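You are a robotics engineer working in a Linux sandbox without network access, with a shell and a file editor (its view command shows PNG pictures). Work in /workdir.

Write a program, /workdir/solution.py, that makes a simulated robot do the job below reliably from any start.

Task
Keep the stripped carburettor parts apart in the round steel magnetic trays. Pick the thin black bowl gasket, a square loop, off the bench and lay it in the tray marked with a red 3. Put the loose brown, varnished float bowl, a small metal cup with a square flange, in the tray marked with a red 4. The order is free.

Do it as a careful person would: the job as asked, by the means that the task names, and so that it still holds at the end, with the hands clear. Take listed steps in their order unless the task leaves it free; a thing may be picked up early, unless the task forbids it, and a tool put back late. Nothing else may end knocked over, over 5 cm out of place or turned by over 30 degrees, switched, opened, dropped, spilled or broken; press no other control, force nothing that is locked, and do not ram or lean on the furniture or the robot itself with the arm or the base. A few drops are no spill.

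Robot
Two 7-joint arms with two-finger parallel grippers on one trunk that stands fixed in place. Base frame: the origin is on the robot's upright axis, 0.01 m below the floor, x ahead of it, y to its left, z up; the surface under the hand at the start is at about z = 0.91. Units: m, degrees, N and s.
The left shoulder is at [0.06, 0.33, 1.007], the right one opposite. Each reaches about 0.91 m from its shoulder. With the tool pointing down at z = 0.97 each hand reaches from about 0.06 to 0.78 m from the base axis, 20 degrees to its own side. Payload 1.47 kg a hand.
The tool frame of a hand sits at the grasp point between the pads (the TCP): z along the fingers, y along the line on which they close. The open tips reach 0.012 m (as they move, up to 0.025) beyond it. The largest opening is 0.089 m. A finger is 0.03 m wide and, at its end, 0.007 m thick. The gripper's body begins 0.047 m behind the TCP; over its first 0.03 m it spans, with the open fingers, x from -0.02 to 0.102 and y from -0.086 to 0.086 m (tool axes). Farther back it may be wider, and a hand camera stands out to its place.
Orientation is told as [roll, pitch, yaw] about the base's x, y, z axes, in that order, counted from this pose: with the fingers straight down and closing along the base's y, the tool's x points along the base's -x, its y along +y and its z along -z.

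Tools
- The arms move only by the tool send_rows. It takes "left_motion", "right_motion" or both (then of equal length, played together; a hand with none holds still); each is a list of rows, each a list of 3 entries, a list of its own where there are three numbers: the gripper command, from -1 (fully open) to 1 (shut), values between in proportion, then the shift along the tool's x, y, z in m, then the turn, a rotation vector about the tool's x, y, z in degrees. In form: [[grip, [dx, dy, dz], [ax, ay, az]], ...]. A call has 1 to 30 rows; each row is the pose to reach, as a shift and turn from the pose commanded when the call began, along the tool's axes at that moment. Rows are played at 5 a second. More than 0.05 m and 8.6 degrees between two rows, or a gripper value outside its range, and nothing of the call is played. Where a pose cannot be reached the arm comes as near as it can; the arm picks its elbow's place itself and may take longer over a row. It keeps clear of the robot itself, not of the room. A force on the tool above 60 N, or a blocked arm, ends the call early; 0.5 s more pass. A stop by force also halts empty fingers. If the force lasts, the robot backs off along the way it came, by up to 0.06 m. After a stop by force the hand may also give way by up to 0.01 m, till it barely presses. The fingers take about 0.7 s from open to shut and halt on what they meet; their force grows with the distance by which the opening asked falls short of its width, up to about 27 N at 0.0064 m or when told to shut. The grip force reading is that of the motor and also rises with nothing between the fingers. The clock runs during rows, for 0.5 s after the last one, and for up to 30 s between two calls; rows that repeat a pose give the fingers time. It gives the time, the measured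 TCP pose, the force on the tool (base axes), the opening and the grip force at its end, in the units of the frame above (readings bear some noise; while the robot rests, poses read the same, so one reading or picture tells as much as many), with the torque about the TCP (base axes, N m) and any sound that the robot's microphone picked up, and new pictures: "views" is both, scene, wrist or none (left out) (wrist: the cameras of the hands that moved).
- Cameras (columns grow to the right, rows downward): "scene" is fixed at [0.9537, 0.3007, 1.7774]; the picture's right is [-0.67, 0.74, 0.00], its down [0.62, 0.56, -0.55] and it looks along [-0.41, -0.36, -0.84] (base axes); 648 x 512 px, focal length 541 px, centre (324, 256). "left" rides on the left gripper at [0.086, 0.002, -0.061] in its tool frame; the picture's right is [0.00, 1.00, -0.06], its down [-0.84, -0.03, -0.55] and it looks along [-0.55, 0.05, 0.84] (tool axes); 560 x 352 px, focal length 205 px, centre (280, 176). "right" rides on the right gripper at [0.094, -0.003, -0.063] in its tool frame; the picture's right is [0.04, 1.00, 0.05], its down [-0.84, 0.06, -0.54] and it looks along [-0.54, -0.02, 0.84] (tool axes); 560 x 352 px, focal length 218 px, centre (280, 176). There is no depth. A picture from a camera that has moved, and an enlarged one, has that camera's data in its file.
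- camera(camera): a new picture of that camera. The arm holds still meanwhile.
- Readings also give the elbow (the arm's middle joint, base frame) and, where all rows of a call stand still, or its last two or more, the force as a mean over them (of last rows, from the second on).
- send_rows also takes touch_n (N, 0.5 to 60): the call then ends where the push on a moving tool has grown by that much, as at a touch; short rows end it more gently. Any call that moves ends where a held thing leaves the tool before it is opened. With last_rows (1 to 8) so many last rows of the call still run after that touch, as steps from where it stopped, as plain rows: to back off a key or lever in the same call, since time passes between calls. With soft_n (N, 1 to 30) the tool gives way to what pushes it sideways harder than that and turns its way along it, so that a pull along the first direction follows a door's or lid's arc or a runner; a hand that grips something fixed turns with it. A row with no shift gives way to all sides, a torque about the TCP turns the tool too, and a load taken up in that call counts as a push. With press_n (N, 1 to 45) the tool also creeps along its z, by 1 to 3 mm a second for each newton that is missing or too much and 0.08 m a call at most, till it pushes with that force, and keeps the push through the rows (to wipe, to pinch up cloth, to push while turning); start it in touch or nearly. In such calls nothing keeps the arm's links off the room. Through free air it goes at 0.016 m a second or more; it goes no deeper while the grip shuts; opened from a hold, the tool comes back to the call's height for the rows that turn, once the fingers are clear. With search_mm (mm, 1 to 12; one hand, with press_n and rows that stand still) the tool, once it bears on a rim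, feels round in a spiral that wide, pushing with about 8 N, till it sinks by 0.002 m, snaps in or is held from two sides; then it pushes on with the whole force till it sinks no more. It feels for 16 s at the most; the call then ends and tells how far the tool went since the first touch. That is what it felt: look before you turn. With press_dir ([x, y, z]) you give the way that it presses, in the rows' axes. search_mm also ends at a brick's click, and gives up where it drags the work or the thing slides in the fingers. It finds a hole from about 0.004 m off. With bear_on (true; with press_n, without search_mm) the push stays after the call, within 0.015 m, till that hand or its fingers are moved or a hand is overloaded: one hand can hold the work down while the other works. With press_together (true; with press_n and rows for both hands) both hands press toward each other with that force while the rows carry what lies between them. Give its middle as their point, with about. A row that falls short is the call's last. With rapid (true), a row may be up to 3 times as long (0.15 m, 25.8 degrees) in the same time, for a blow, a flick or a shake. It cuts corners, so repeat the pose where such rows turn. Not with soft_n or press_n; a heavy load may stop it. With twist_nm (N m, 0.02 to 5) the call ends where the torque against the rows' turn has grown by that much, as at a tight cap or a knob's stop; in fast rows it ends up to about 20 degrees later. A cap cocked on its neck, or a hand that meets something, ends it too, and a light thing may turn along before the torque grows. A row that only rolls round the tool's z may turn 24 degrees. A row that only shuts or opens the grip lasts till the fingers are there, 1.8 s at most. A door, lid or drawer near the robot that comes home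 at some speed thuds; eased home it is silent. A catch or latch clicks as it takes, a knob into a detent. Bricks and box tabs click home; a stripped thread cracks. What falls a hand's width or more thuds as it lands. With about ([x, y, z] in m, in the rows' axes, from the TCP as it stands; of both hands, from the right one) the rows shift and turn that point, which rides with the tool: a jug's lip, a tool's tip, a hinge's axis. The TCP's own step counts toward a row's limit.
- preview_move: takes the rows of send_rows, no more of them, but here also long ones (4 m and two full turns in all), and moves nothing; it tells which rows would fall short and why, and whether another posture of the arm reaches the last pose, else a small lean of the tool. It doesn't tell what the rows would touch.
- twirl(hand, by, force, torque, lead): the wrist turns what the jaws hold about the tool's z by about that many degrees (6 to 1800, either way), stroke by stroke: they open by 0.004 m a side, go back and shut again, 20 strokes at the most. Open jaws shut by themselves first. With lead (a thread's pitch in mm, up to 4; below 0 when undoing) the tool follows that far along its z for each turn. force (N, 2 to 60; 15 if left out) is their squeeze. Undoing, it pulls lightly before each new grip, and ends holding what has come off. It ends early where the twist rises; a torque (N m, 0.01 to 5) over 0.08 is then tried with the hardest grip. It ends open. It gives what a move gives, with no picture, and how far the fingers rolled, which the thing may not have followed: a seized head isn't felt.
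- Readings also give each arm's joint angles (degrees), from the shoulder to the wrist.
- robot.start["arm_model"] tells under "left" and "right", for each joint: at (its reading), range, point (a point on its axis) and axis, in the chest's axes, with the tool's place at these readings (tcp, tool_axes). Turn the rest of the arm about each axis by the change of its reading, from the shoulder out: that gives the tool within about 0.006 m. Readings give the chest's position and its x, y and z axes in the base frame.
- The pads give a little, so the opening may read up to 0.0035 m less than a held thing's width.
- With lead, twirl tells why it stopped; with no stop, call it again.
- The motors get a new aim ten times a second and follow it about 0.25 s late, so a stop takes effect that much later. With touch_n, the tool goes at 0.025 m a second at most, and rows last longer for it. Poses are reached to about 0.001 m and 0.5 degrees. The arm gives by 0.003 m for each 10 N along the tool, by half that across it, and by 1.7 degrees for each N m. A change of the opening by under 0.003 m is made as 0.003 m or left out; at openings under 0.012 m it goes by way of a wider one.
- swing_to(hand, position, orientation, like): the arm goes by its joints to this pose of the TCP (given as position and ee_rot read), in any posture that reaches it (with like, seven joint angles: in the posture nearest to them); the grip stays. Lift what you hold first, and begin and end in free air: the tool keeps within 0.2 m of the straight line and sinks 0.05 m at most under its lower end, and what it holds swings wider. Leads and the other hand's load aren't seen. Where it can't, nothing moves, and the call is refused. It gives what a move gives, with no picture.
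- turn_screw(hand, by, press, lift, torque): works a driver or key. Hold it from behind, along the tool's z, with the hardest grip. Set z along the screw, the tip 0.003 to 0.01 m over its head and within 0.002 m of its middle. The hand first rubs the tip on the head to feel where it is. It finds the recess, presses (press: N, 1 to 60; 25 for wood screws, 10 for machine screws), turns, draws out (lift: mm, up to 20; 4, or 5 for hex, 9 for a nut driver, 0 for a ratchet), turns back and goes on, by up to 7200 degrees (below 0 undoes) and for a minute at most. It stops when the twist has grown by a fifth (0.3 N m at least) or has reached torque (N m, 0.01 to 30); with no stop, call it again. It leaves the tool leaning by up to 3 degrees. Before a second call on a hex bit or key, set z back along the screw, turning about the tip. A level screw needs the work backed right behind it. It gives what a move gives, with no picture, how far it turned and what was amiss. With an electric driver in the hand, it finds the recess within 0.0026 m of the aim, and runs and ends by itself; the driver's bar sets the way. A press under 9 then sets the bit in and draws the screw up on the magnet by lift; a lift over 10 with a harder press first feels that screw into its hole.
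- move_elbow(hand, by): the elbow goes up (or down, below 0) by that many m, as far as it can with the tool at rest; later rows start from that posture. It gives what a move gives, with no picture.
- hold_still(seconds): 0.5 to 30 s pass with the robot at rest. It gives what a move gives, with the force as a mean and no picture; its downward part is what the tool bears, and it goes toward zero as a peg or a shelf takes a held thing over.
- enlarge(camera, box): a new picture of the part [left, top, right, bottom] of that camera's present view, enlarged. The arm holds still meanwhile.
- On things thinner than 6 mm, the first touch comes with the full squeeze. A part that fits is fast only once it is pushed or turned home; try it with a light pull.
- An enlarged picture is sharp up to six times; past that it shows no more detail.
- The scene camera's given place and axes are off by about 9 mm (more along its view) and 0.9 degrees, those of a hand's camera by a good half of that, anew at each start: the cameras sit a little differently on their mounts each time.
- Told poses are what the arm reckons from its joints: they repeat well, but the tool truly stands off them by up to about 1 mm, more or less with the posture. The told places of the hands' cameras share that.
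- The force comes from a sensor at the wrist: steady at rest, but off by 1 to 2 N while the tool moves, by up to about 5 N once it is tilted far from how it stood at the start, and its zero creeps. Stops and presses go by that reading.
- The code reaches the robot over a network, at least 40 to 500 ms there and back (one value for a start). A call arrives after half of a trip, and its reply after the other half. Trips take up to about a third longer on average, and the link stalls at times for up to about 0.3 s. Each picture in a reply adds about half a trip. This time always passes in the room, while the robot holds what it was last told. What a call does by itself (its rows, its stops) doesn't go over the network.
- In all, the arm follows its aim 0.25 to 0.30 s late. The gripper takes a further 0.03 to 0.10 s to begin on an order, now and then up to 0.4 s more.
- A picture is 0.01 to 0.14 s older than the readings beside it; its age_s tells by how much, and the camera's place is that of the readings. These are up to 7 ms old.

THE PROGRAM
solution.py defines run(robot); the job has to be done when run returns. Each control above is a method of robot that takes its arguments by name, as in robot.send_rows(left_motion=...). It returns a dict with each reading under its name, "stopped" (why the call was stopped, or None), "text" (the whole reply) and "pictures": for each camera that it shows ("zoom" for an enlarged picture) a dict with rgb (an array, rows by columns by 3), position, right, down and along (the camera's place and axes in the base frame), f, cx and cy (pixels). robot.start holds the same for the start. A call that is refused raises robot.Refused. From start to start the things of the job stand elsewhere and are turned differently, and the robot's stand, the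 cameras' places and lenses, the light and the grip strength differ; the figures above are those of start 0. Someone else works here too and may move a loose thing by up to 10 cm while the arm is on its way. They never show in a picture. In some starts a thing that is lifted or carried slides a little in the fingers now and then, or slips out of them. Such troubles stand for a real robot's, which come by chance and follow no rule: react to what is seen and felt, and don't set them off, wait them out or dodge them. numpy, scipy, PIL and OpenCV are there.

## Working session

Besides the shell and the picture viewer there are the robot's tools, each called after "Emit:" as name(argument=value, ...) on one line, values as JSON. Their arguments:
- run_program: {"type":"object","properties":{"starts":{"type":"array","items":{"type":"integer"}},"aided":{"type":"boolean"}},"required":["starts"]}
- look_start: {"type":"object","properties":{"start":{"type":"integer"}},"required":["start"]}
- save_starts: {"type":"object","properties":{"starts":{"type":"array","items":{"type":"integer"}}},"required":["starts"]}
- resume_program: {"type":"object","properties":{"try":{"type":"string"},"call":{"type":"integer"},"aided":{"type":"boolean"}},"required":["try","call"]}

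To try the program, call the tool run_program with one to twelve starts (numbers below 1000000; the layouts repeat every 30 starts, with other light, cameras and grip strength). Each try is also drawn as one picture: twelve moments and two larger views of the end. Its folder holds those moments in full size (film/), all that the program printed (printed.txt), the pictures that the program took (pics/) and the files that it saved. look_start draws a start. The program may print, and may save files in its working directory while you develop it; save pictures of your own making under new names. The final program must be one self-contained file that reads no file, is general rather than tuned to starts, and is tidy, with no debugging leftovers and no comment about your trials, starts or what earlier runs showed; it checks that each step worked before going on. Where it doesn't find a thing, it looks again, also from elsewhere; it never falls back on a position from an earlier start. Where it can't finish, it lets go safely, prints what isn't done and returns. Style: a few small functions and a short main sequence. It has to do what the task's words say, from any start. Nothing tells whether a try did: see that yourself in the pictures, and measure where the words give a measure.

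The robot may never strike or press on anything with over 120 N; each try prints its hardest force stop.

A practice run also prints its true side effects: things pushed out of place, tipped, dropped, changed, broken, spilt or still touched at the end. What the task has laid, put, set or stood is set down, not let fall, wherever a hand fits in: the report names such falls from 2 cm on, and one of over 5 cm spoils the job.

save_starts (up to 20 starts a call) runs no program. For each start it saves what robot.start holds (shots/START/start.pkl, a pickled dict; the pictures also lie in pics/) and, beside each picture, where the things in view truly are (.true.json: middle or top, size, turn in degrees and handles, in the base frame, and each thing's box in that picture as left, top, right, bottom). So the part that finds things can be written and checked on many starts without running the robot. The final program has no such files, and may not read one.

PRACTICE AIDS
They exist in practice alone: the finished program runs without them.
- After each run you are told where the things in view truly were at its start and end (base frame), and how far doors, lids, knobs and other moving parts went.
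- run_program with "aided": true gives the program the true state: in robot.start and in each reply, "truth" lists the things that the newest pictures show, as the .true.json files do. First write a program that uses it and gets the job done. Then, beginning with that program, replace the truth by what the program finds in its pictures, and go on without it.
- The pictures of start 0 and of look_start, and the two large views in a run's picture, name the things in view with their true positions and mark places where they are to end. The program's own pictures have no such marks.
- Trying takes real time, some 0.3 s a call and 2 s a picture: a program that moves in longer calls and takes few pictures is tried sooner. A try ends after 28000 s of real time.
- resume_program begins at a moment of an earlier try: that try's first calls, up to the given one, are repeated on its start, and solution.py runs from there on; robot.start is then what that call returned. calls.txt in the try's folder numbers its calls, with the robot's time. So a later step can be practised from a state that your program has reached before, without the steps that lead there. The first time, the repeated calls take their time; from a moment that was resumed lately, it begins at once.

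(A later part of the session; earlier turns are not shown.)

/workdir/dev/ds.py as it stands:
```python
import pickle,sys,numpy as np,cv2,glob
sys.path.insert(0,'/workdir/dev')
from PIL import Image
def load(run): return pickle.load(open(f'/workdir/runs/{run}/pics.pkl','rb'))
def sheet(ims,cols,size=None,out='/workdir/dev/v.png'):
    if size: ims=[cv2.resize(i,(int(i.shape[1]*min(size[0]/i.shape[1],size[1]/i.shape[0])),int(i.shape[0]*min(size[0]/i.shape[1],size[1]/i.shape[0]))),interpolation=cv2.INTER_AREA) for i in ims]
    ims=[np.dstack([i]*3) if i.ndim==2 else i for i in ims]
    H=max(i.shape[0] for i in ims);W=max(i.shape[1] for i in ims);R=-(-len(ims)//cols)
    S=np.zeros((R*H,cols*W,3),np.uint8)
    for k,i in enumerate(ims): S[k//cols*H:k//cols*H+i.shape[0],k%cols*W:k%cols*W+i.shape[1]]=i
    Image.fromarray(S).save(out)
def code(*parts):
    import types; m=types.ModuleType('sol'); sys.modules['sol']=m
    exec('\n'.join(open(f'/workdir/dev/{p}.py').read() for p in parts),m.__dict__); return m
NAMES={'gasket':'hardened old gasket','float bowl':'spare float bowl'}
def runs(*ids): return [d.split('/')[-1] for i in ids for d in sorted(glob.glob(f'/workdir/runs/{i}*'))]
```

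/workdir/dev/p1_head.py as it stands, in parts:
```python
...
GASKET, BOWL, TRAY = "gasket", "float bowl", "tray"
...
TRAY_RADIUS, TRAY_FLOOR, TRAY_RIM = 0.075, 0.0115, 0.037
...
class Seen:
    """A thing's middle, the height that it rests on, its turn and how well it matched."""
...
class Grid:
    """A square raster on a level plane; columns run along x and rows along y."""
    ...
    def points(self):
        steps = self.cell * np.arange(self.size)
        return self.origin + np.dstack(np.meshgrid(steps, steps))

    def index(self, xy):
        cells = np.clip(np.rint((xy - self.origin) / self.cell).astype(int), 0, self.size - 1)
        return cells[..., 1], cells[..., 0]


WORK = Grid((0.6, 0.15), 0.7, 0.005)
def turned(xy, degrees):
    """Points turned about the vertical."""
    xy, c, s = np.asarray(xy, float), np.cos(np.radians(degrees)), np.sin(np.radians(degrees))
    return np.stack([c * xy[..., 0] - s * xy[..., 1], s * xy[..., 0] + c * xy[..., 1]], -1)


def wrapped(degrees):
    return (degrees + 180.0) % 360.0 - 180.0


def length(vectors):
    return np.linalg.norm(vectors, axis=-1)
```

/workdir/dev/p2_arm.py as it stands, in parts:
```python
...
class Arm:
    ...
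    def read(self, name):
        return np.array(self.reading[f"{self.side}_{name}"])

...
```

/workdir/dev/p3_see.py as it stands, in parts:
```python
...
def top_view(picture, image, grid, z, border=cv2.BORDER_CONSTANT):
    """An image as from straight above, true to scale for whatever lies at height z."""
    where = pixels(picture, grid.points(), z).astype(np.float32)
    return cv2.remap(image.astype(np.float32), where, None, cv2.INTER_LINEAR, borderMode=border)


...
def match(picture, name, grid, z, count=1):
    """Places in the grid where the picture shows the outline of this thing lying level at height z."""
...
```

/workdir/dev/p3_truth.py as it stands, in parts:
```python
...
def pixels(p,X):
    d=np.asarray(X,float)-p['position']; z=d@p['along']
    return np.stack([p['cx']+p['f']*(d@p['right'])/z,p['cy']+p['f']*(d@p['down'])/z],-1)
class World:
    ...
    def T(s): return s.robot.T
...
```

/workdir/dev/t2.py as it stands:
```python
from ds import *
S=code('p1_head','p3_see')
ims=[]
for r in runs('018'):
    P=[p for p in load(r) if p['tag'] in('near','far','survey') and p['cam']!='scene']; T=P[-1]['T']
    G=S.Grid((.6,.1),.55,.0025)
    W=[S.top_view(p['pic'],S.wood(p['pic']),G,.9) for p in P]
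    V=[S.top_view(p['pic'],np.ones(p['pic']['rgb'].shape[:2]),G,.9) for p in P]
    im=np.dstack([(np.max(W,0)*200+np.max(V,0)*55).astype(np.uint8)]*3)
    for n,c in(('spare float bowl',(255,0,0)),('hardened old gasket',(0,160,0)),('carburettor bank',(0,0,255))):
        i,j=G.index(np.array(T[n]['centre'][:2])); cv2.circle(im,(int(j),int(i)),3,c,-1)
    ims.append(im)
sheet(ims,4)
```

View /workdir/dev/v.png

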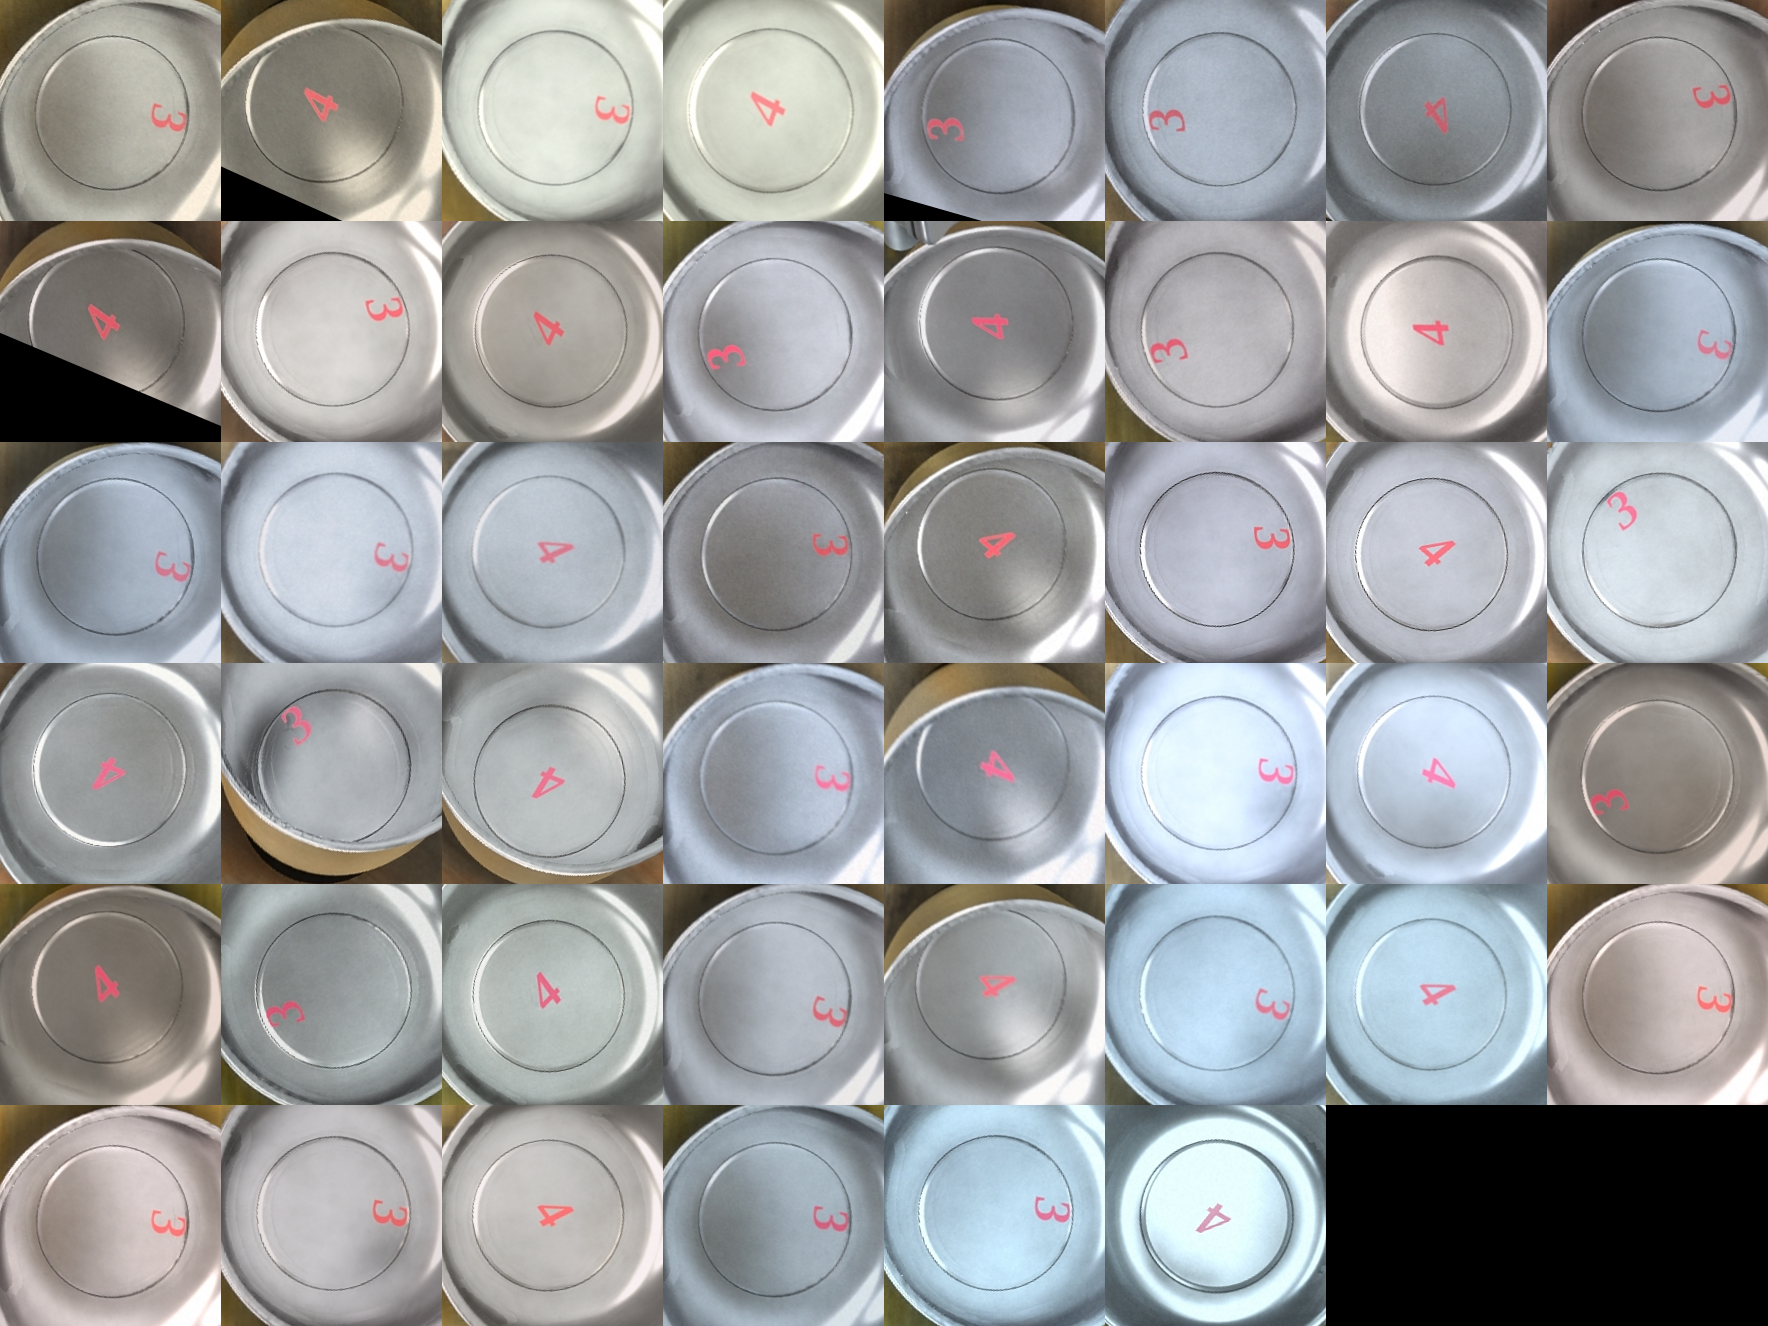

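```bash
cd /workdir/dev
cat > t5.py <<'E'
from ds import *
S=code('p1_head','p3_see')
ims=[]
def crop(p,s,ang):
    G=S.Grid(s.xy,.045,.0002); v=S.top_view(p,p['rgb'],G,s.z+.0115); red=np.log(v[...,0]+12)-np.log(v[...,1]+12); red-=np.median(red)
    red*=S.length(G.points()-s.xy)<.042
    m=red>.5*red.max(); c=G.points()[m].mean(0); print((c-s.xy).round(4),round(s.z,3))
    G=S.Grid(c,.012,.00006); v=S.top_view(p,p['rgb'],G,s.z+.0115)[::-1].astype(np.uint8)
    v=cv2.warpAffine(v,cv2.getRotationMatrix2D((200,200),ang,1),(401,401))
    for k in range(-10,11,2):
        u=int(200+k/.06); v[u,::3]=0; v[::3,u]=0
    ims.append(v)
def tray(p,xy): return max((S.match(p,S.TRAY,S.Grid(xy,.1,.0015),z)[0] for z in np.arange(.885,.916,.003)),key=lambda s:s.score)
for r,tag,cam,ang in(('018_start308','ztray3','right',90),('018_start304','ztray4','right',-90)):
    p=[p for p in load(r) if p['tag']==tag and p['cam']==cam][0]; crop(p['pic'],tray(p['pic'],p['T']['magnetic tray '+tag[-1]]['top'][:2]),ang)
p=[p for p in load('018_start301') if p['tag']=='far'][0]['pic']
for s in S.match(p,S.TRAY,S.Grid((.75,.25),.65,.003),.9,3): crop(p,tray(p,s.xy),90)
p=[p for p in load('018_start306') if p['tag']=='overtray3'][0]['pic']
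for s in S.match(p,S.TRAY,S.Grid((.75,.25),.65,.003),.9,3): crop(p,tray(p,s.xy),90)
sheet(ims,4)
E
python t5.py
```

```text
[ 0.0294 -0.0005] 0.894
[-0.0019  0.0002] 0.915
[-0.0024 -0.0016] 0.885
[-0.0016 -0.0039] 0.888
[-0.0183  0.0043] 0.909
[0.0043 0.0034] 0.891
[0.0285 0.003 ] 0.888
[-0.0116  0.0031] 0.885
```

View /workdir/dev/v.png

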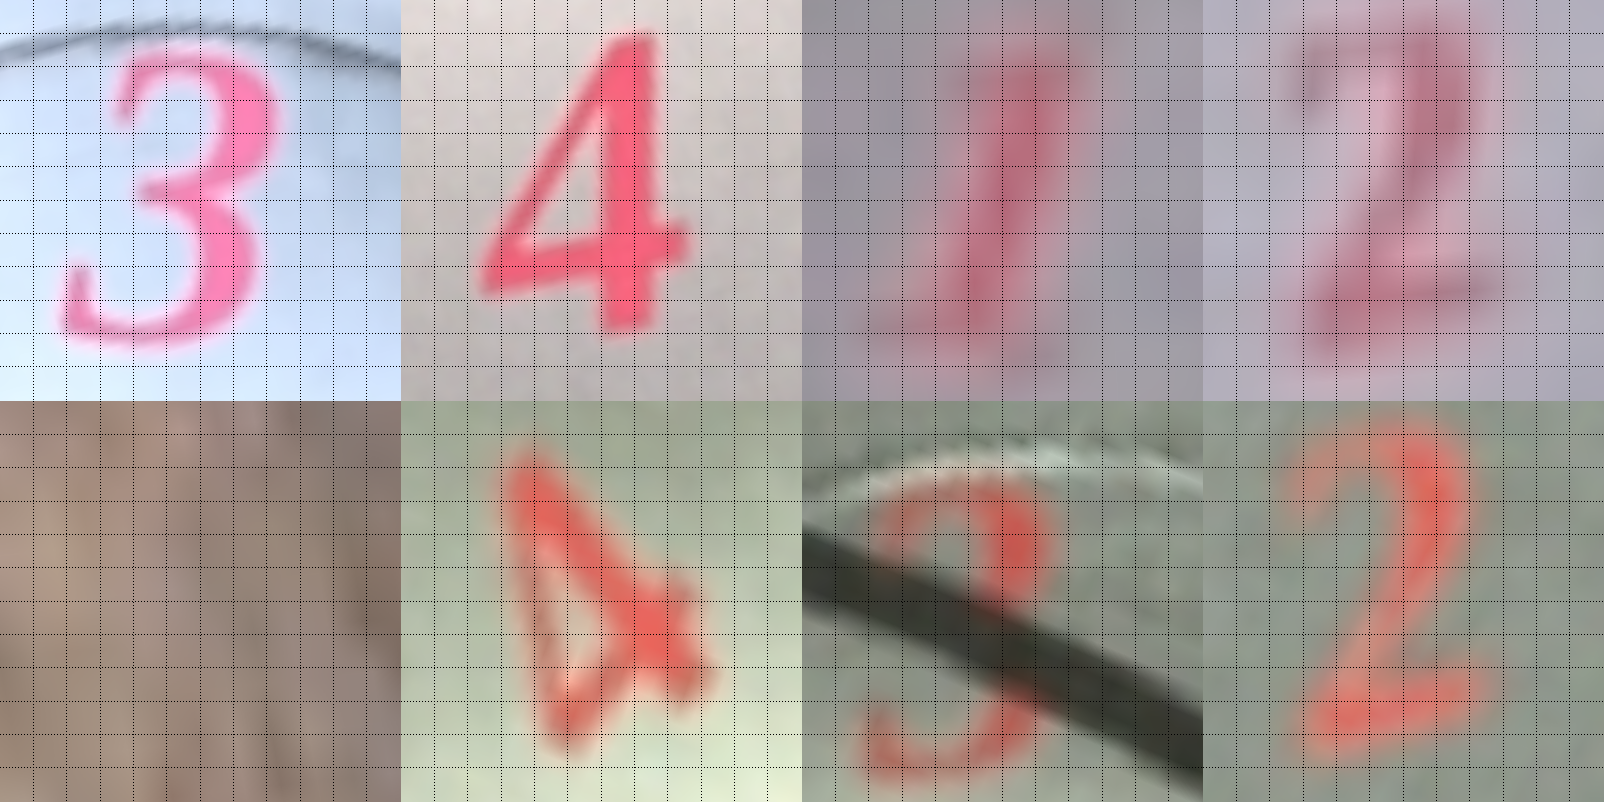

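```bash
cd /workdir/dev && cat > p3_see.py <<'E'
# ---------------------------------------------------------------- pictures

def pixels(picture, xy, z):
    rays = np.insert(np.asarray(xy, float), 2, z, -1) - picture["position"]
    depth = np.maximum(rays @ picture["along"], 1e-3)[..., None]
    return rays @ np.c_[picture["right"], picture["down"]] * picture["f"] / depth + (picture["cx"], picture["cy"])


def top_view(picture, image, grid, z, border=cv2.BORDER_CONSTANT):
    """An image as from straight above, true to scale for whatever lies at height z."""
    where = pixels(picture, grid.points(), z).astype(np.float32)
    return cv2.remap(image.astype(np.float32), where, None, cv2.INTER_LINEAR, borderMode=border)


def in_view(picture, grid, z):
    return top_view(picture, np.ones(picture["rgb"].shape[:2]), grid, z)


def blurred(image, sigma):
    return cv2.GaussianBlur(image.astype(np.float32), (0, 0), sigma)


def tones(picture):
    """Colours on a log scale, where differences do not depend on the light."""
    return np.log(picture["rgb"].astype(np.float32) + 12)


def wood(picture):
    """Where a picture shows the smooth, warm-coloured bench."""
    smooth = blurred(tones(picture), 1)
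    warmth = np.clip(100 * (smooth @ (0.7, 0.3, -1)) + 80, 0, 255).astype(np.uint8)
    warm = warmth > cv2.threshold(warmth, 0, 1, cv2.THRESH_OTSU)[0] - 3
    calm = blurred(length(np.dstack(np.gradient(smooth.mean(2)))), 1.5) < 0.045
    return ndimage.binary_opening(warm & calm, iterations=4)


def line_field(picture, grid, z, dark_lines):
    """Edges, or thin dark lines, in a top view: complex numbers of size up to 1, at twice the line's angle."""
    view = blurred(top_view(picture, tones(picture), grid, z, cv2.BORDER_REPLICATE), 0.8)
    if dark_lines:
        window = np.ones((2 * round(0.004 / grid.cell) + 1,) * 2)
        dy, dx = np.gradient(blurred(cv2.morphologyEx(view.max(2), cv2.MORPH_BLACKHAT, window), 0.001 / grid.cell))
        ddy, ddx = np.gradient(dx + 1j * dy)
        field, faint = ddx + 1j * ddy, 15 * grid.cell
    else:
        dy, dx = np.gradient(view, axis=(0, 1))
        field, faint = ((dx + 1j * dy) ** 2).mean(2), 0.04 ** 2
    return -field / (abs(field) + faint) * in_view(picture, grid, z)


def dashes(*corners, spacing=0.005):
    """Short pieces (start, end) along a closed polygon."""
    pieces = []
    for start, end in zip(corners, corners[1:] + corners[:1]):
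        marks = np.linspace(start, end, 2 + int(length(np.subtract(end, start)) / spacing))
        pieces += zip(marks, marks[1:])
    return np.array(pieces)


def circle(radius, pieces, middle=(0, 0)):
    return dashes(*(middle + turned((radius, 0), np.arange(pieces) * 360 / pieces)), spacing=1)


OUTLINES = {
    GASKET: dashes((-0.033, -0.0293), (0.033, -0.0293), (0.033, 0.0293), (-0.033, 0.0293)),
    BOWL: np.vstack([dashes((-0.036, -0.0323), (0.036, -0.0323), (0.036, 0.0323), (-0.036, 0.0323))]
                    + [circle(0.0026, 6, (x, y)) for x in (-0.0324, 0.0324) for y in (-0.028, 0.028)]),
    TRAY: circle(0.0745, 72),
}
OUTLINE_HEIGHT = {GASKET: 0.001, BOWL: 0.003, TRAY: 0.034}
DIGIT_STROKES_MM = {
    1: [(-2, 7.5), (2.3, 8), (-2.2, -8), (-6, -7.7), (1.5, -9)],
    2: [(-5.8, 6), (-5.3, 8.7), (0.3, 9), (2.5, 6), (1.5, 1.5), (-4.8, -8), (4.6, -5.5)],
    3: [(-4.6, 5.5), (-4.2, 8), (-0.5, 8.6), (2.9, 6.5), (2.5, 2.7), (-2.5, 0.5), (1.2, -1), (1.7, -4.5),
        (-1, -8), (-4, -8.4), (-7.3, -7.3), (-7.1, -4.8)],
    4: [(1.6, -7.5), (1.6, 9.8), (-6.8, -4.7), (4.6, -2.7)],
}


def peaks(scores, yaws, grid, z, count, apart):
    """The best separate places in a stack of score maps, one map for each turn."""
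    best, found = np.max(scores, 0), []
    for _ in range(count):
        row, column = np.unravel_index(best.argmax(), best.shape)
        yaw = yaws[np.argmax([score[row, column] for score in scores])]
        found.append(Seen(grid.origin + grid.cell * np.array((column, row)), z, yaw, best[row, column]))
        cv2.circle(best, (int(column), int(row)), round(apart / grid.cell), -1, -1)
    return found


def correlated(image, kernel):
    return cv2.filter2D(image.astype(np.float32), -1, kernel)


def match(picture, name, grid, z, count=1):
    """Places in the grid where the picture shows the outline of this thing lying level at height z."""
    field = line_field(picture, grid, z + OUTLINE_HEIGHT[name], name == GASKET)
    radius = length(OUTLINES[name]).max()
    stamp = Grid((0, 0), radius + grid.cell, grid.cell)
    inside = length(stamp.points()) < 0.022
    glinting = np.minimum(2.5 * correlated(abs(field), inside / inside.sum()), 1) if name == BOWL else 1
    yaws, scores = range(0, 180, 180 if name == TRAY else round(3000 * grid.cell)), []
    for yaw in yaws:
        pieces, kernel = turned(OUTLINES[name], yaw), np.zeros(inside.shape, complex)
        run = (pieces[:, 1] - pieces[:, 0]) @ (1, 1j)
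        np.add.at(kernel, stamp.index(pieces.mean(1)), (run / abs(run)) ** 2 / len(run))
        scores.append(glinting * (correlated(field.real, kernel.real) + correlated(field.imag, kernel.imag)))
    return peaks(scores, yaws, grid, z, count, 1.7 * radius)


def footprints(covered, half_sizes, z, count=1):
    """Places where a box of this size covers the bench, with bare wood round it."""
    stamp, yaws, scores = Grid((0, 0), length(half_sizes) + 0.05, WORK.cell), range(0, 180, 3), []
    for yaw in yaws:
        outside = (abs(turned(stamp.points(), -yaw)) - half_sizes).max(-1)
        box, ring = outside < 0, (0.005 < outside) & (outside < 0.03)
        scores.append(correlated(covered, box / box.sum() - ring / ring.sum()))
    return peaks(scores, yaws, WORK, z, count, 2 * half_sizes[0])


def read_digit(picture, tray):
    """How well the likeliest digit matches the red mark on a tray's floor, and that digit."""
    floor, stamp = Grid(tray.xy, 0.042, 0.0005), Grid((0, 0), 0.012, 0.0005)
    red = top_view(picture, tones(picture) @ (1, -1.5, 0.5), floor, tray.z + TRAY_FLOOR)
    red = np.maximum(red - np.median(red), 0) * (length(floor.points() - tray.xy) < 0.042)
    mark, guesses = cv2.getRectSubPix(blurred(red, 1), (65, 65), cv2.minMaxLoc(blurred(red, 14))[3]), []
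    for digit, stroke in DIGIT_STROKES_MM.items():
        for yaw in range(0, 360, 8):
            corners = np.column_stack(stamp.index(turned(stroke, yaw) / 1000)[::-1]).astype(np.int32)
            glyph = blurred(cv2.polylines(np.zeros((stamp.size,) * 2), [corners], False, 1, 3), 1.5)
            guesses.append((cv2.matchTemplate(mark, glyph, cv2.TM_CCOEFF_NORMED).max(), digit))
    return max(guesses)


E
cat > t6.py <<'E'
from ds import *
import time
S=code('p1_head','p3_see')
ims=[]
for r in runs('018'):
    A=load(r); o=[]
    for p in A:
        if p['tag'] in('ztray3','ztray4'):
            xy=np.array(p['T']['magnetic tray '+p['tag'][-1]]['top'][:2]); s=S.match(p['pic'],S.TRAY,S.Grid(xy,.1,.0015),.9)[0]
            c,d=S.read_digit(p['pic'],s); o.append(f"{p['tag'][-1]}{p['cam'][0]}>{d}:{100*c:.0f}")
        if p['tag']=='far':
            o.append('['+' '.join('%d:%.0f'%(d,100*c) for s in sorted(S.match(p['pic'],S.TRAY,S.Grid((.75,.25),.65,.003),.9,6),key=lambda s:s.xy[1]) if s.score>.6 for c,d in [S.read_digit(p['pic'],s)])+']')
    print(r[-3:],*o)
    P=[p for p in A if p['tag'] in('near','far','survey') and p['cam']!='scene']; T=P[-1]['T']
    C=1-np.max([S.top_view(p['pic'],S.wood(p['pic']),S.WORK,.9) for p in P],0); ims.append((255-255*C).astype(np.uint8))
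    for n,h in(('carburettor bank',(.155,.065)),('spare float bowl',(.037,.037))):
        c=S.footprints(C,h,.9,3); t=T[n]
        print('    ',n[-4:],*[f"{100*s.score:.0f}@{(1000*S.turned(s.xy-t['centre'][:2],-t['yaw'])).round()}" for s in c],round(S.wrapped(2*(c[0].yaw-t['yaw']))/2),end='')
    print()
sheet(ims,6)
E
python t6.py
```

```text
301 [3:76 2:82 1:80 4:72] 3l>3:93 4l>4:96 [4:82 4:68 4:72 4:74] 3r>3:92 4r>4:96 3s>3:92 4s>4:96
     bank 81@[-0. -5.] 58@[371. 105.] 55@[-190.  378.] 0     bowl 82@[ 741. -186.] 81@[616. 222.] 73@[-2.  3.] 23
302 [2:80 1:79 1:62] 3l>3:91 [4:84 4:80 4:76 4:78 4:54] 3r>3:90 4r>4:95 3s>3:92 4s>4:95
     bank 79@[ 5. -2.] 72@[-120.  293.] 59@[229. 216.] -6     bowl 83@[-7.  4.] 66@[-416. -230.] 61@[-244.  230.] 76
303 [4:78 2:82 1:80 4:68] 3l>3:92 4l>4:95 [4:87 4:77 2:75 4:76] 3r>3:81 4r>4:95 3s>3:91 4s>4:94
     bank 80@[ 5. -2.] 67@[-131.  283.] 57@[359. 113.] 2     bowl 88@[-432. -270.] 69@[-1. -2.] 67@[ 656. -408.] -45
304 [4:78 2:78 4:78 4:72] 3l>3:92 4l>4:96 [4:85 4:76 4:71 4:73] 3r>3:92 4r>4:95 3s>3:92 4s>4:95
     bank 79@[-22.   4.] 67@[-131.  302.] 56@[-567.  196.] 2     bowl 75@[-535.  120.] 70@[-477.  332.] 67@[-693.   46.] 60
305 [4:79 1:80 1:79 4:69] 3l>3:91 4l>4:96 [4:81 4:64 4:75 4:75] 3r>3:90 4r>4:95 3s>3:92 4s>4:96
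     bank 83@[-4. -3.] 65@[199. 247.] 63@[-129.  294.] -3     bowl 67@[ 568. -691.] 63@[-371. -780.] 62@[  51. -351.] -23
306 [4:79 4:78 4:78 4:76] 3l>3:88 4l>4:94 [4:83 4:78 4:75 4:77 2:60] 3r>3:91 4r>4:94 3s>3:92 4s>4:94
     bank 82@[ -2. -16.] 65@[199. 233.] 60@[-125.  277.] -2     bowl 91@[ 6. -8.] 71@[317. 268.] 69@[-227.  812.] 3
307 [4:84 4:76] 3l>3:90 4l>4:95 [4:81 4:75] 3r>3:90 4r>4:95 3s>3:91 4s>4:95
     bank 72@[-20.  -8.] 71@[-275.  369.] 62@[371. 127.] -2     bowl 85@[-1.  7.] 71@[641. 334.] 70@[323. 503.] -85
308 [4:77 4:76 4:74 4:79 4:65] 3l>3:90 4l>4:96 [4:86 4:76 2:77 4:77] 3r>3:91 4r>4:97 3s>3:92 4s>4:97
     bank 73@[ 6. -1.] 65@[-116.  287.] 52@[326. 207.] 1     bowl 74@[-705. -446.] 67@[-342.   24.] 65@[-580.  582.] 58
316 [4:83 4:78 2:79 4:79 4:69] 3l>3:90 4l>4:95 [4:87 3:77 4:77] 3r>3:89 4r>4:95 3s>3:89 4s>4:95
     bank 82@[198. 168.] 64@[-49. -22.] 63@[-133.  277.] -10     bowl 93@[-8.  1.] 70@[-286. -538.] 68@[ 332. -748.] 4
322 [4:80 4:77 4:76 4:78 3:65] 3l>3:90 4l>4:96 [4:84 4:77 4:76 4:75] 3r>3:92 4r>4:96 3s>3:92 4s>4:96
     bank 84@[ -2. -13.] 62@[-127.  292.] 61@[212. 245.] -2     bowl 87@[-3.  5.] 67@[416. 310.] 61@[ 94. 374.] -4
328 [4:76 2:82 4:78] 3l>3:89 4l>4:96 [4:85 4:76 4:75 4:75] 3r>3:90 4r>4:96 3s>3:93 4s>4:97
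     bank 83@[ 7. -6.] 66@[-124.  282.] 60@[218. 237.] -5     bowl 93@[8. 3.] 76@[-595.   27.] 66@[-213. -397.] 2
329 [4:77 1:76 4:79 4:77] 3l>3:91 [4:61 4:78 4:75 4:76 4:76] 3r>3:89 4r>4:93 3s>3:90 4s>4:91
     bank 83@[ -1. -10.] 63@[-130.  285.] 54@[353.  25.] 2     bowl 82@[0. 4.] 79@[ 65. 546.] 70@[-90. 565.] -3
```

View /workdir/dev/v.png

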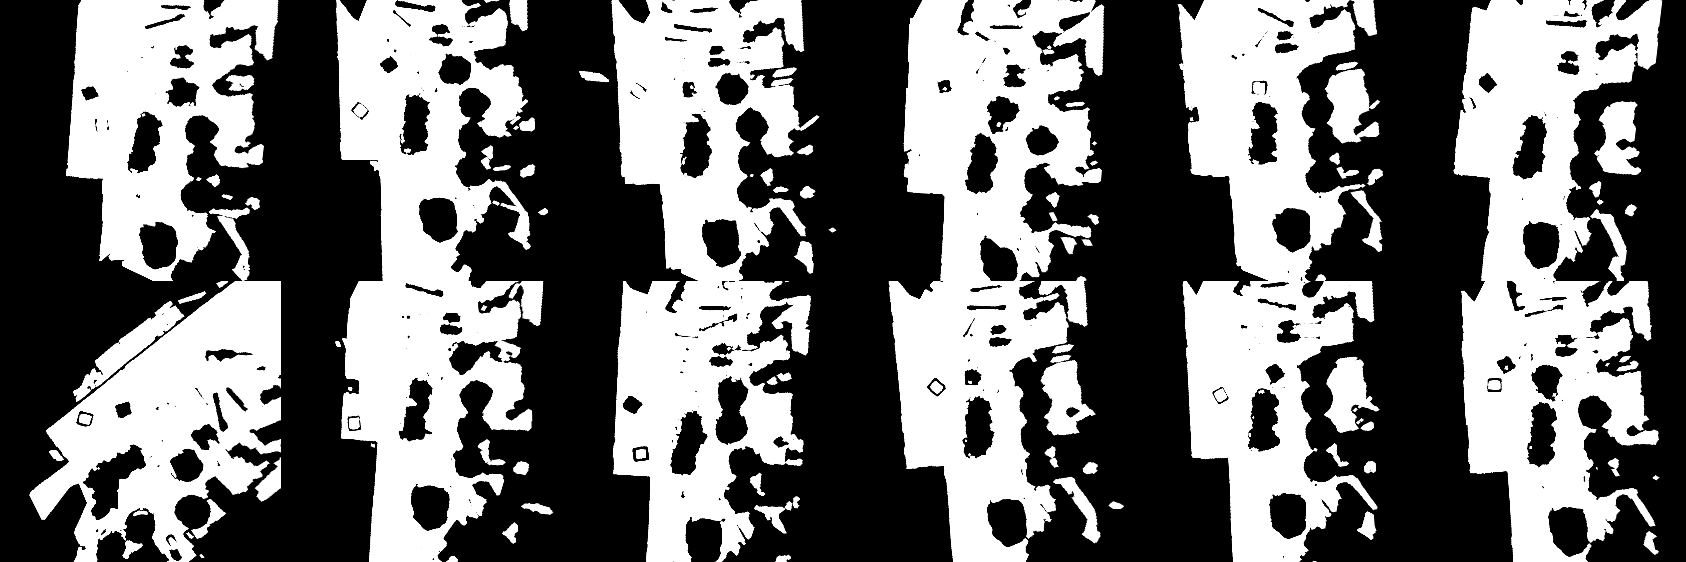

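```bash
cd /workdir/dev && cat > t7.py <<'E'
from ds import *
S=code('p1_head','p3_see')
ims=[]
for r in sys.argv[1:]:
    P=[p for p in load(r) if p['tag'] in('near','far','survey') and p['cam']!='scene'][:6]
    for p in P:
        im=p['pic']['rgb'].copy(); w=S.wood(p['pic']); im[~w]=im[~w]*.6+(0,0,100); ims.append(im)
sheet(ims,3,(500,400))
E
python t7.py 018_start303 018_start304
```

```text
(no output)
```

View /workdir/dev/v.png

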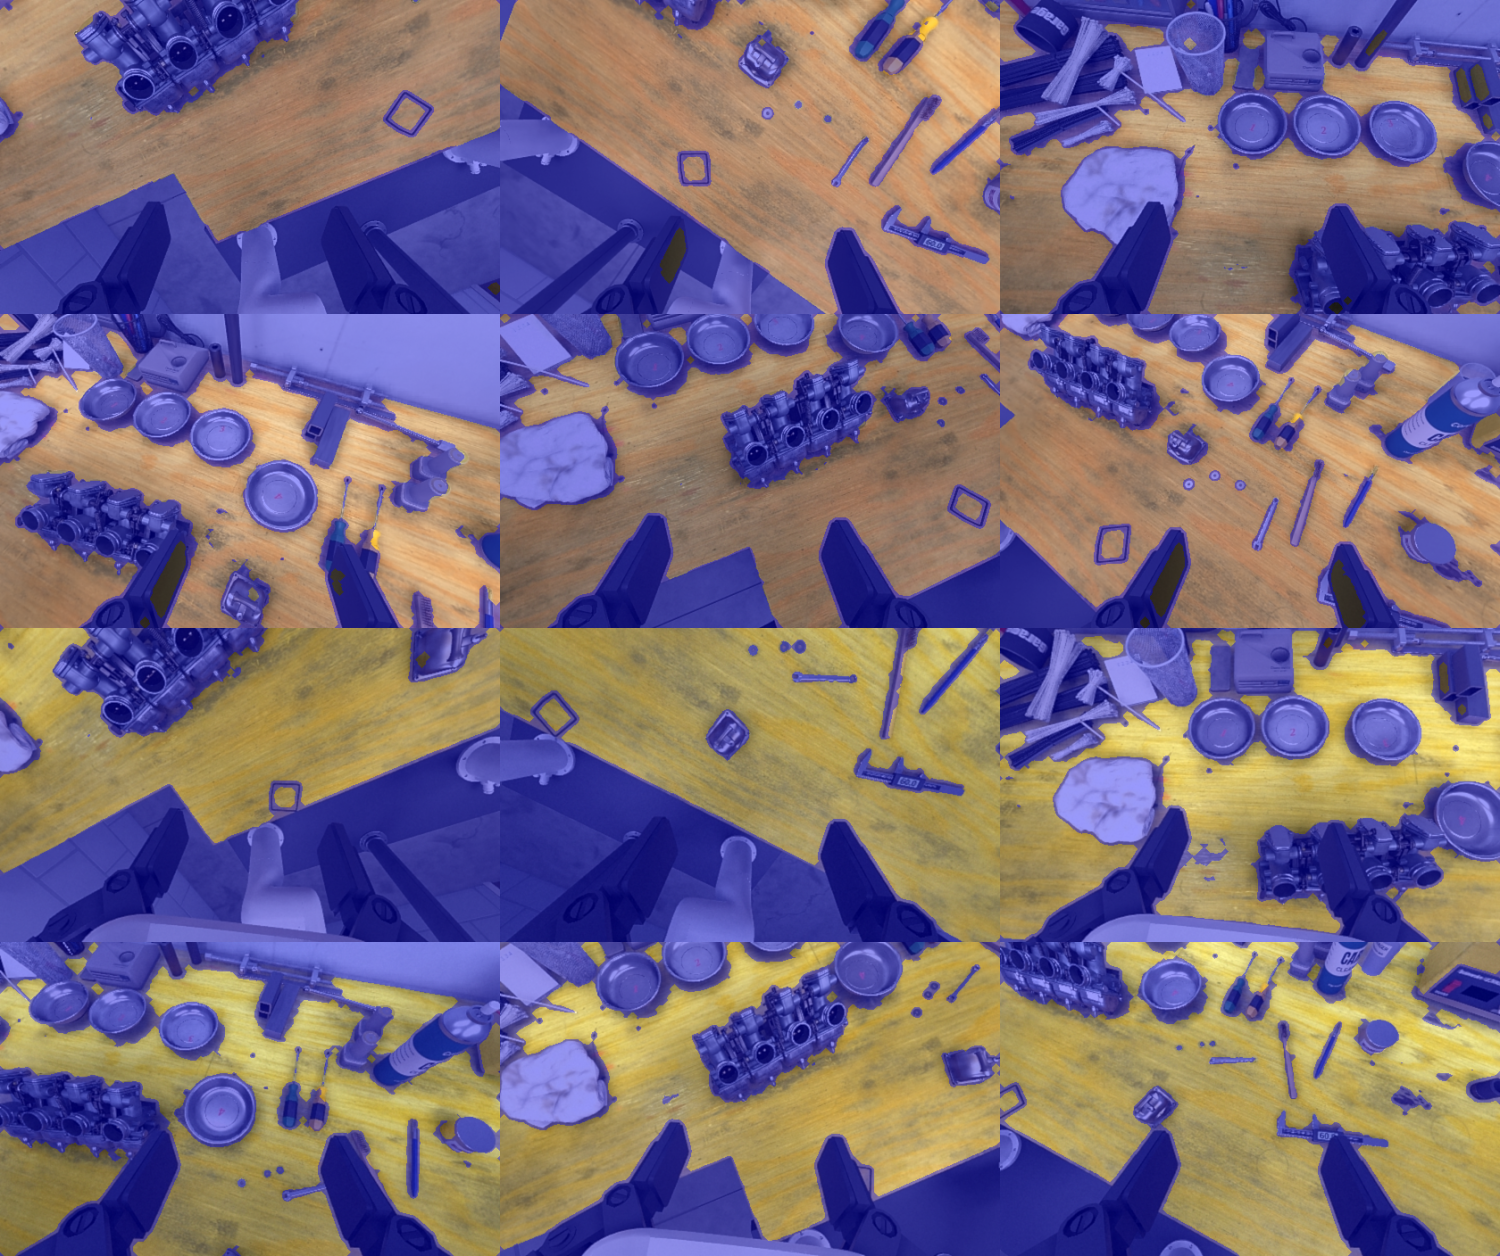

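```bash
cd /workdir/dev && python - <<'E'
s=open('p3_see.py').read()
s=s.replace("""    calm = blurred(length(np.dstack(np.gradient(smooth.mean(2)))), 1.5) < 0.045
    return ndimage.binary_opening(warm & calm, iterations=4)
""","""    grey = smooth.mean(2)
    calm = blurred(length(np.dstack(np.gradient(grey))), 1.5) < 0.045
    return ndimage.binary_opening(warm & calm & (grey > np.median(grey[warm]) - 0.6), iterations=4)
""")
open('p3_see.py','w').write(s)
E
cat > t6.py <<'E'
from ds import *
import time
S=code('p1_head','p3_see')
ims=[]
for r in runs('018'):
    A=load(r); t0=time.time()
    P=[p['pic'] for p in A if p['tag'] in('near','far','survey') and p['cam']!='scene']; T=[p for p in A if p['tag']=='survey'][-1]['T']
    W=[S.wood(p) for p in P]
    cov=lambda z:1-np.max([S.top_view(p,w,S.WORK,.9+z) for p,w in zip(P,W)],0)
    busy=np.sum([S.top_view(p,np.minimum(S.blurred(S.length(np.dstack(np.gradient(S.blurred(S.tones(p).mean(2),1)))),3)/.07,1),S.WORK,.96) for p in P],0)/(.5+np.sum([S.in_view(p,S.WORK,.96) for p in P],0))
    C=cov(.015); B=cov(.04)*busy; ims+=[(255-255*C).astype(np.uint8),(255-255*B).astype(np.uint8)]
    c=S.footprints(B,(.155,.062),.9,2); t=T['carburettor bank']
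    print(r[-3:],*[f"{100*s.score:.0f}@{(1000*S.turned(s.xy-t['centre'][:2],-t['yaw'])).round()}" for s in c],round(S.wrapped(2*(c[0].yaw-t['yaw']))/2),end='\n    ')
    for s in S.footprints(C,(.035,.035),.9,12):
        if min(S.length(s.xy-(.06,y)) for y in(.33,-.33))<.85:
            m=sorted(S.match(p,S.BOWL,S.Grid(s.xy,.065,.0015),.9)[0].score for p in P)[::-1]
            print(('*' if S.length(s.xy-T['spare float bowl']['centre'][:2])<.03 else '')+f'{100*s.score:.0f}:{100*m[0]:.0f},{100*m[1]:.0f}',end=' ')
    print(round(time.time()-t0,1))
sheet(ims,6)
E
python t6.py
```

```text
301 75@[  4. -11.] 39@[-179.  570.] 3
    *97:45,43 60:35,32 59:18,11 57:3,0 55:34,33 2.9
302 73@[-0. -1.] 37@[-494.  373.] 0
    *91:36,34 59:18,2 59:34,30 57:35,34 56:25,25 51:33,24 51:24,23 3.8
303 74@[ 5. -2.] 37@[367. 443.] -1
    72:28,15 70:21,14 *68:48,41 65:16,2 58:37,37 57:13,8 55:2,0 55:20,19 4.3
304 73@[-2.  0.] 36@[369. 463.] -1
    *91:48,44 75:33,21 64:38,34 61:35,34 61:36,31 60:23,22 60:24,22 3.9
305 76@[ 1. -3.] 37@[-558.  407.] 0
    66:24,18 59:32,30 55:2,0 52:16,5 50:42,34 50:21,20 3.4
306 78@[ -6. -10.] 39@[202. 222.] 1
    *80:54,46 70:36,36 69:37,37 68:25,24 63:26,25 61:38,33 60:24,1 57:35,35 53:33,30 4.7
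307 67@[-4. -5.] 34@[780. 262.] -2
    *81:49,42 66:35,27 60:21,17 55:44,40 53:30,22 2.9
308 74@[ 5. -6.] 34@[-543.  319.] -2
    95:32,16 64:21,20 57:35,33 56:19,16 55:37,32 52:17,15 *52:43,38 51:36,34 4.3
316 71@[  3. -16.] 35@[318. 446.] 2
    *88:51,40 65:34,27 62:19,2 60:18,18 59:36,33 58:15,14 57:29,28 56:39,34 4.3
322 77@[ 3. -8.] 37@[196. 235.] -2
    *93:43,37 77:39,34 67:25,25 62:24,21 58:14,11 57:28,23 57:35,33 55:13,0 53:19,7 4.9
328 72@[ 7. -1.] 36@[-36. 485.] -2
    *95:51,35 76:8,4 70:39,29 67:37,30 67:28,25 58:16,11 57:38,36 3.9
329 75@[  4. -10.] 36@[327. 453.] -1
    *84:53,40 74:35,34 59:38,34 58:22,14 56:41,38 56:28,24 53:36,36 4.0
```

View /workdir/dev/v.png

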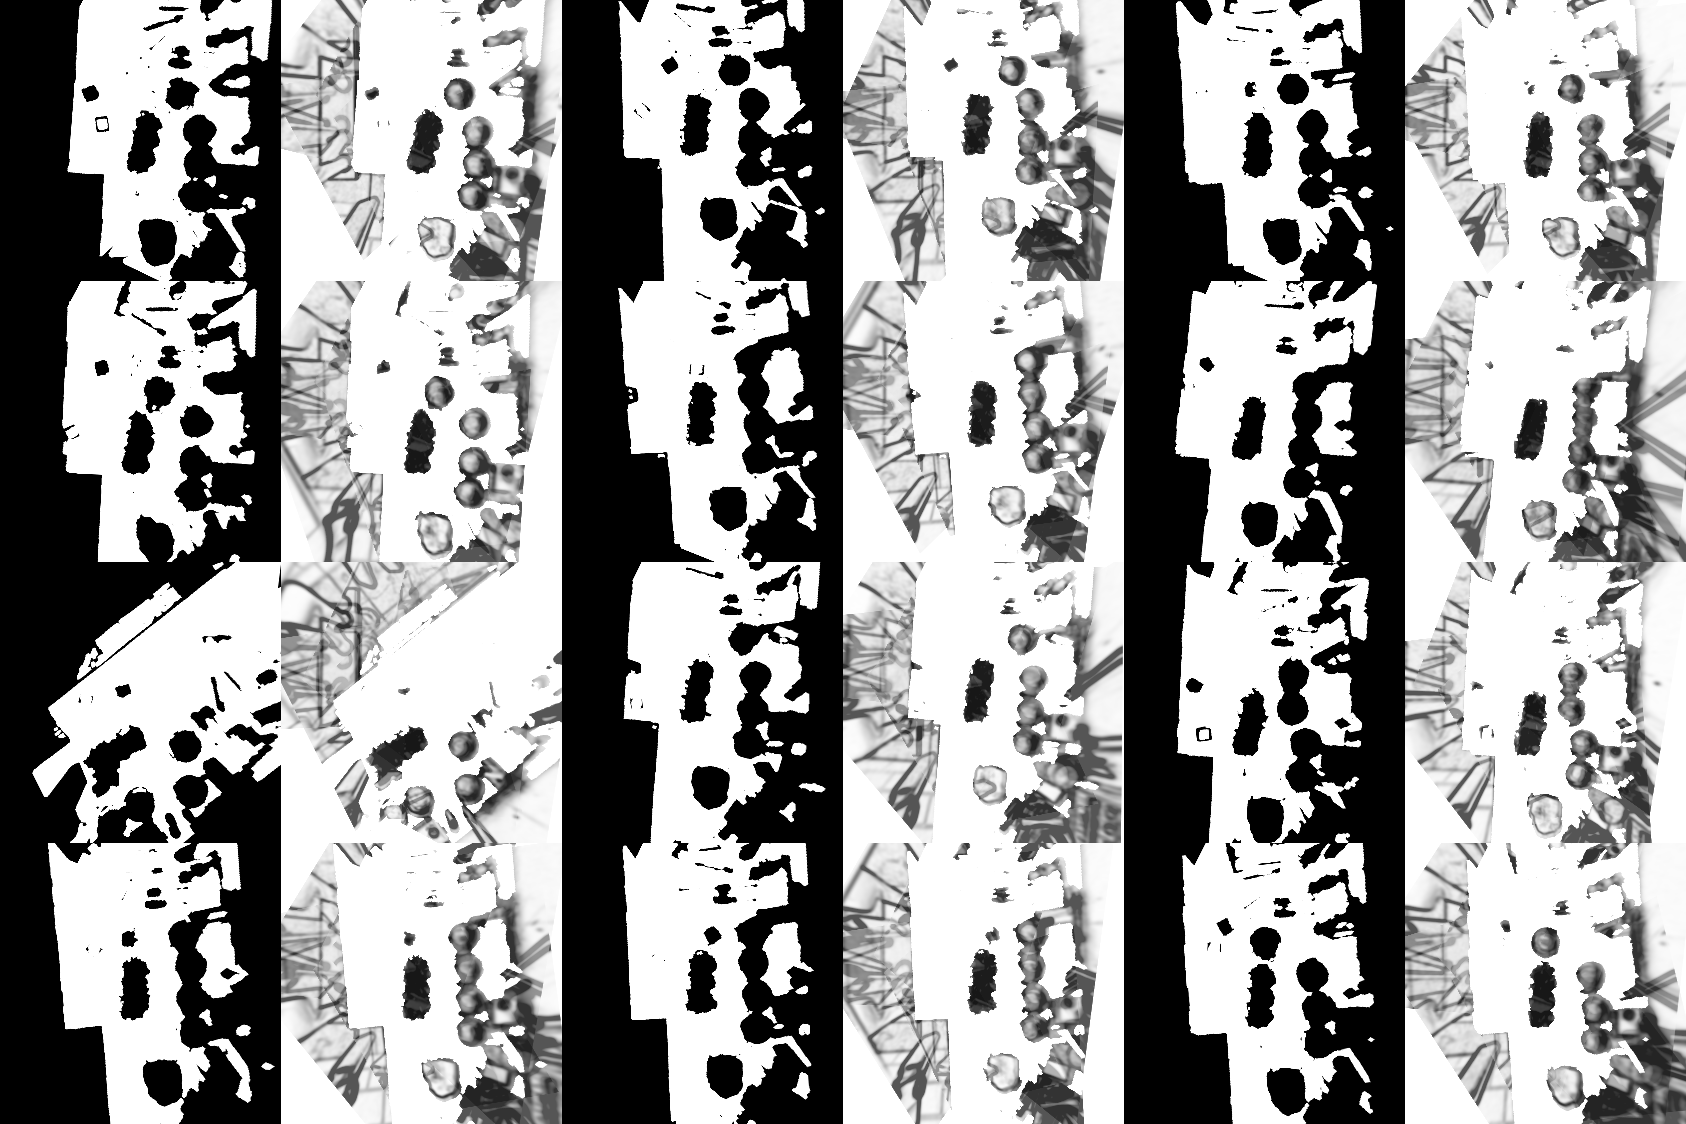

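```bash
cd /workdir/dev && cat > t6.py <<'E'
from ds import *
import time
S=code('p1_head','p3_see')
ims=[]
for r in runs('018'):
    A=load(r); t0=time.time()
    P=[p['pic'] for p in A if p['tag'] in('near','far','survey') and p['cam']!='scene']; T=[p for p in A if p['tag']=='survey'][-1]['T']
    W=[S.wood(p) for p in P]
    cov=lambda z:1-np.max([S.top_view(p,w,S.WORK,.9+z) for p,w in zip(P,W)],0)
    mean=lambda f,z:np.sum([S.top_view(p,f(p),S.WORK,.9+z) for p in P],0)/(.5+np.sum([S.in_view(p,S.WORK,.9+z) for p in P],0))
    busy=lambda p:np.minimum(S.blurred(S.length(np.dstack(np.gradient(S.blurred(S.tones(p).mean(2),1)))),1.5)/.06,1)
    def warm(p):
        w=S.blurred(S.tones(p),1)@(.7,.3,-1); m=S.wood(p); a,b=np.median(w[~m]),np.median(w[m]); return np.clip((w-a)/(b-a),-.5,1)
    B=cov(.04)*mean(busy,.04)
    c=S.footprints(B,(.155,.062),.9,2); t=T['carburettor bank']
    print(r[-3:],*[f"{100*s.score:.0f}@{(1000*S.turned(s.xy-t['centre'][:2],-t['yaw'])).round()}" for s in c],round(S.wrapped(2*(c[0].yaw-t['yaw']))/2),end='\n    ')
    C=cov(.01)*mean(busy,.01); X=S.WORK.points(); Wm=S.blurred(mean(warm,.015),2.5)
    C[(abs(S.turned(X-c[0].xy,-c[0].yaw))<(.165,.075)).all(-1)]=0
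    for p in P[2:4]:
        for s in S.match(p,S.TRAY,S.Grid((.75,.25),.65,.003),.9,6):
            if s.score>.7: C[S.length(X-s.xy)<.085]=0
    C[np.minimum(S.length(X-(.06,.33)),S.length(X-(.06,-.33)))>.85]=0
    for s in S.footprints(C,(.035,.035),.9,5):
            m=sorted(S.match(p,S.BOWL,S.Grid(s.xy,.065,.0015),.9)[0].score for p in P)[::-1]
            print(('*' if S.length(s.xy-T['spare float bowl']['centre'][:2])<.03 else '')+f'{100*s.score:.0f}:{100*m[0]:.0f},{100*m[1]:.0f} w{100*Wm[S.WORK.index(s.xy)]:.0f}',end='  ')
    print(round(time.time()-t0,1))
E
python t6.py
```

```text
301 74@[  4. -11.] 41@[343. 479.] 0
    *83:45,43 w39  48:34,33 w21  42:24,22 w4  39:35,31 w56  33:29,25 w75  3.3
302 72@[-0. -1.] 39@[360. 464.] 0
    *73:36,34 w29  51:39,32 w24  47:25,25 w16  42:38,34 w51  40:35,34 w22  3.2
303 73@[ 5. -2.] 42@[368. 453.] 2
    *60:48,41 w44  41:20,16 w31  40:25,0 w-7  38:37,37 w40  34:27,23 w4  3.2
304 72@[-2.  0.] 40@[361. 475.] -1
    *73:48,44 w32  50:36,21 w-28  49:38,34 w27  48:36,31 w19  41:25,21 w4  3.2
305 76@[ 1. -3.] 36@[-558.  312.] 0
    *58:42,33 w42  52:24,18 w19  41:38,32 w16  38:25,0 w-8  33:26,22 w-12  3.3
306 77@[ -6. -10.] 40@[331. 452.] 1
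    *74:54,46 w27  61:26,24 w25  58:36,35 w47  55:38,36 w-35  52:27,26 w-6  3.3
307 66@[-4. -5.] 43@[351. 471.] -2
    *75:49,42 w30  51:31,30 w24  47:39,30 w9  40:33,32 w2  38:23,18 w21  3.2
308 73@[ 5. -6.] 36@[-536.  328.] -2
    *64:41,37 w41  51:29,28 w22  42:36,34 w5  42:27,16 w-13  41:35,33 w50  3.3
316 71@[  3. -16.] 45@[322. 466.] 2
    *71:51,40 w23  45:30,28 w9  45:26,25 w2  41:39,35 w44  38:29,22 w80  3.2
322 76@[ 3. -8.] 39@[320. 481.] -2
    *80:43,37 w46  46:27,23 w5  46:39,34 w-35  41:40,36 w53  41:29,17 w6  3.9
328 71@[ 7. -1.] 37@[378. 459.] -2
    *77:51,35 w30  51:30,24 w15  43:36,28 w46  42:39,29 w-24  41:26,0 w-0  3.9
329 74@[  4. -10.] 43@[363. 456.] -1
    *75:51,41 w35  52:36,34 w-19  45:35,34 w13  44:26,23 w7  40:28,23 w12  3.9
```

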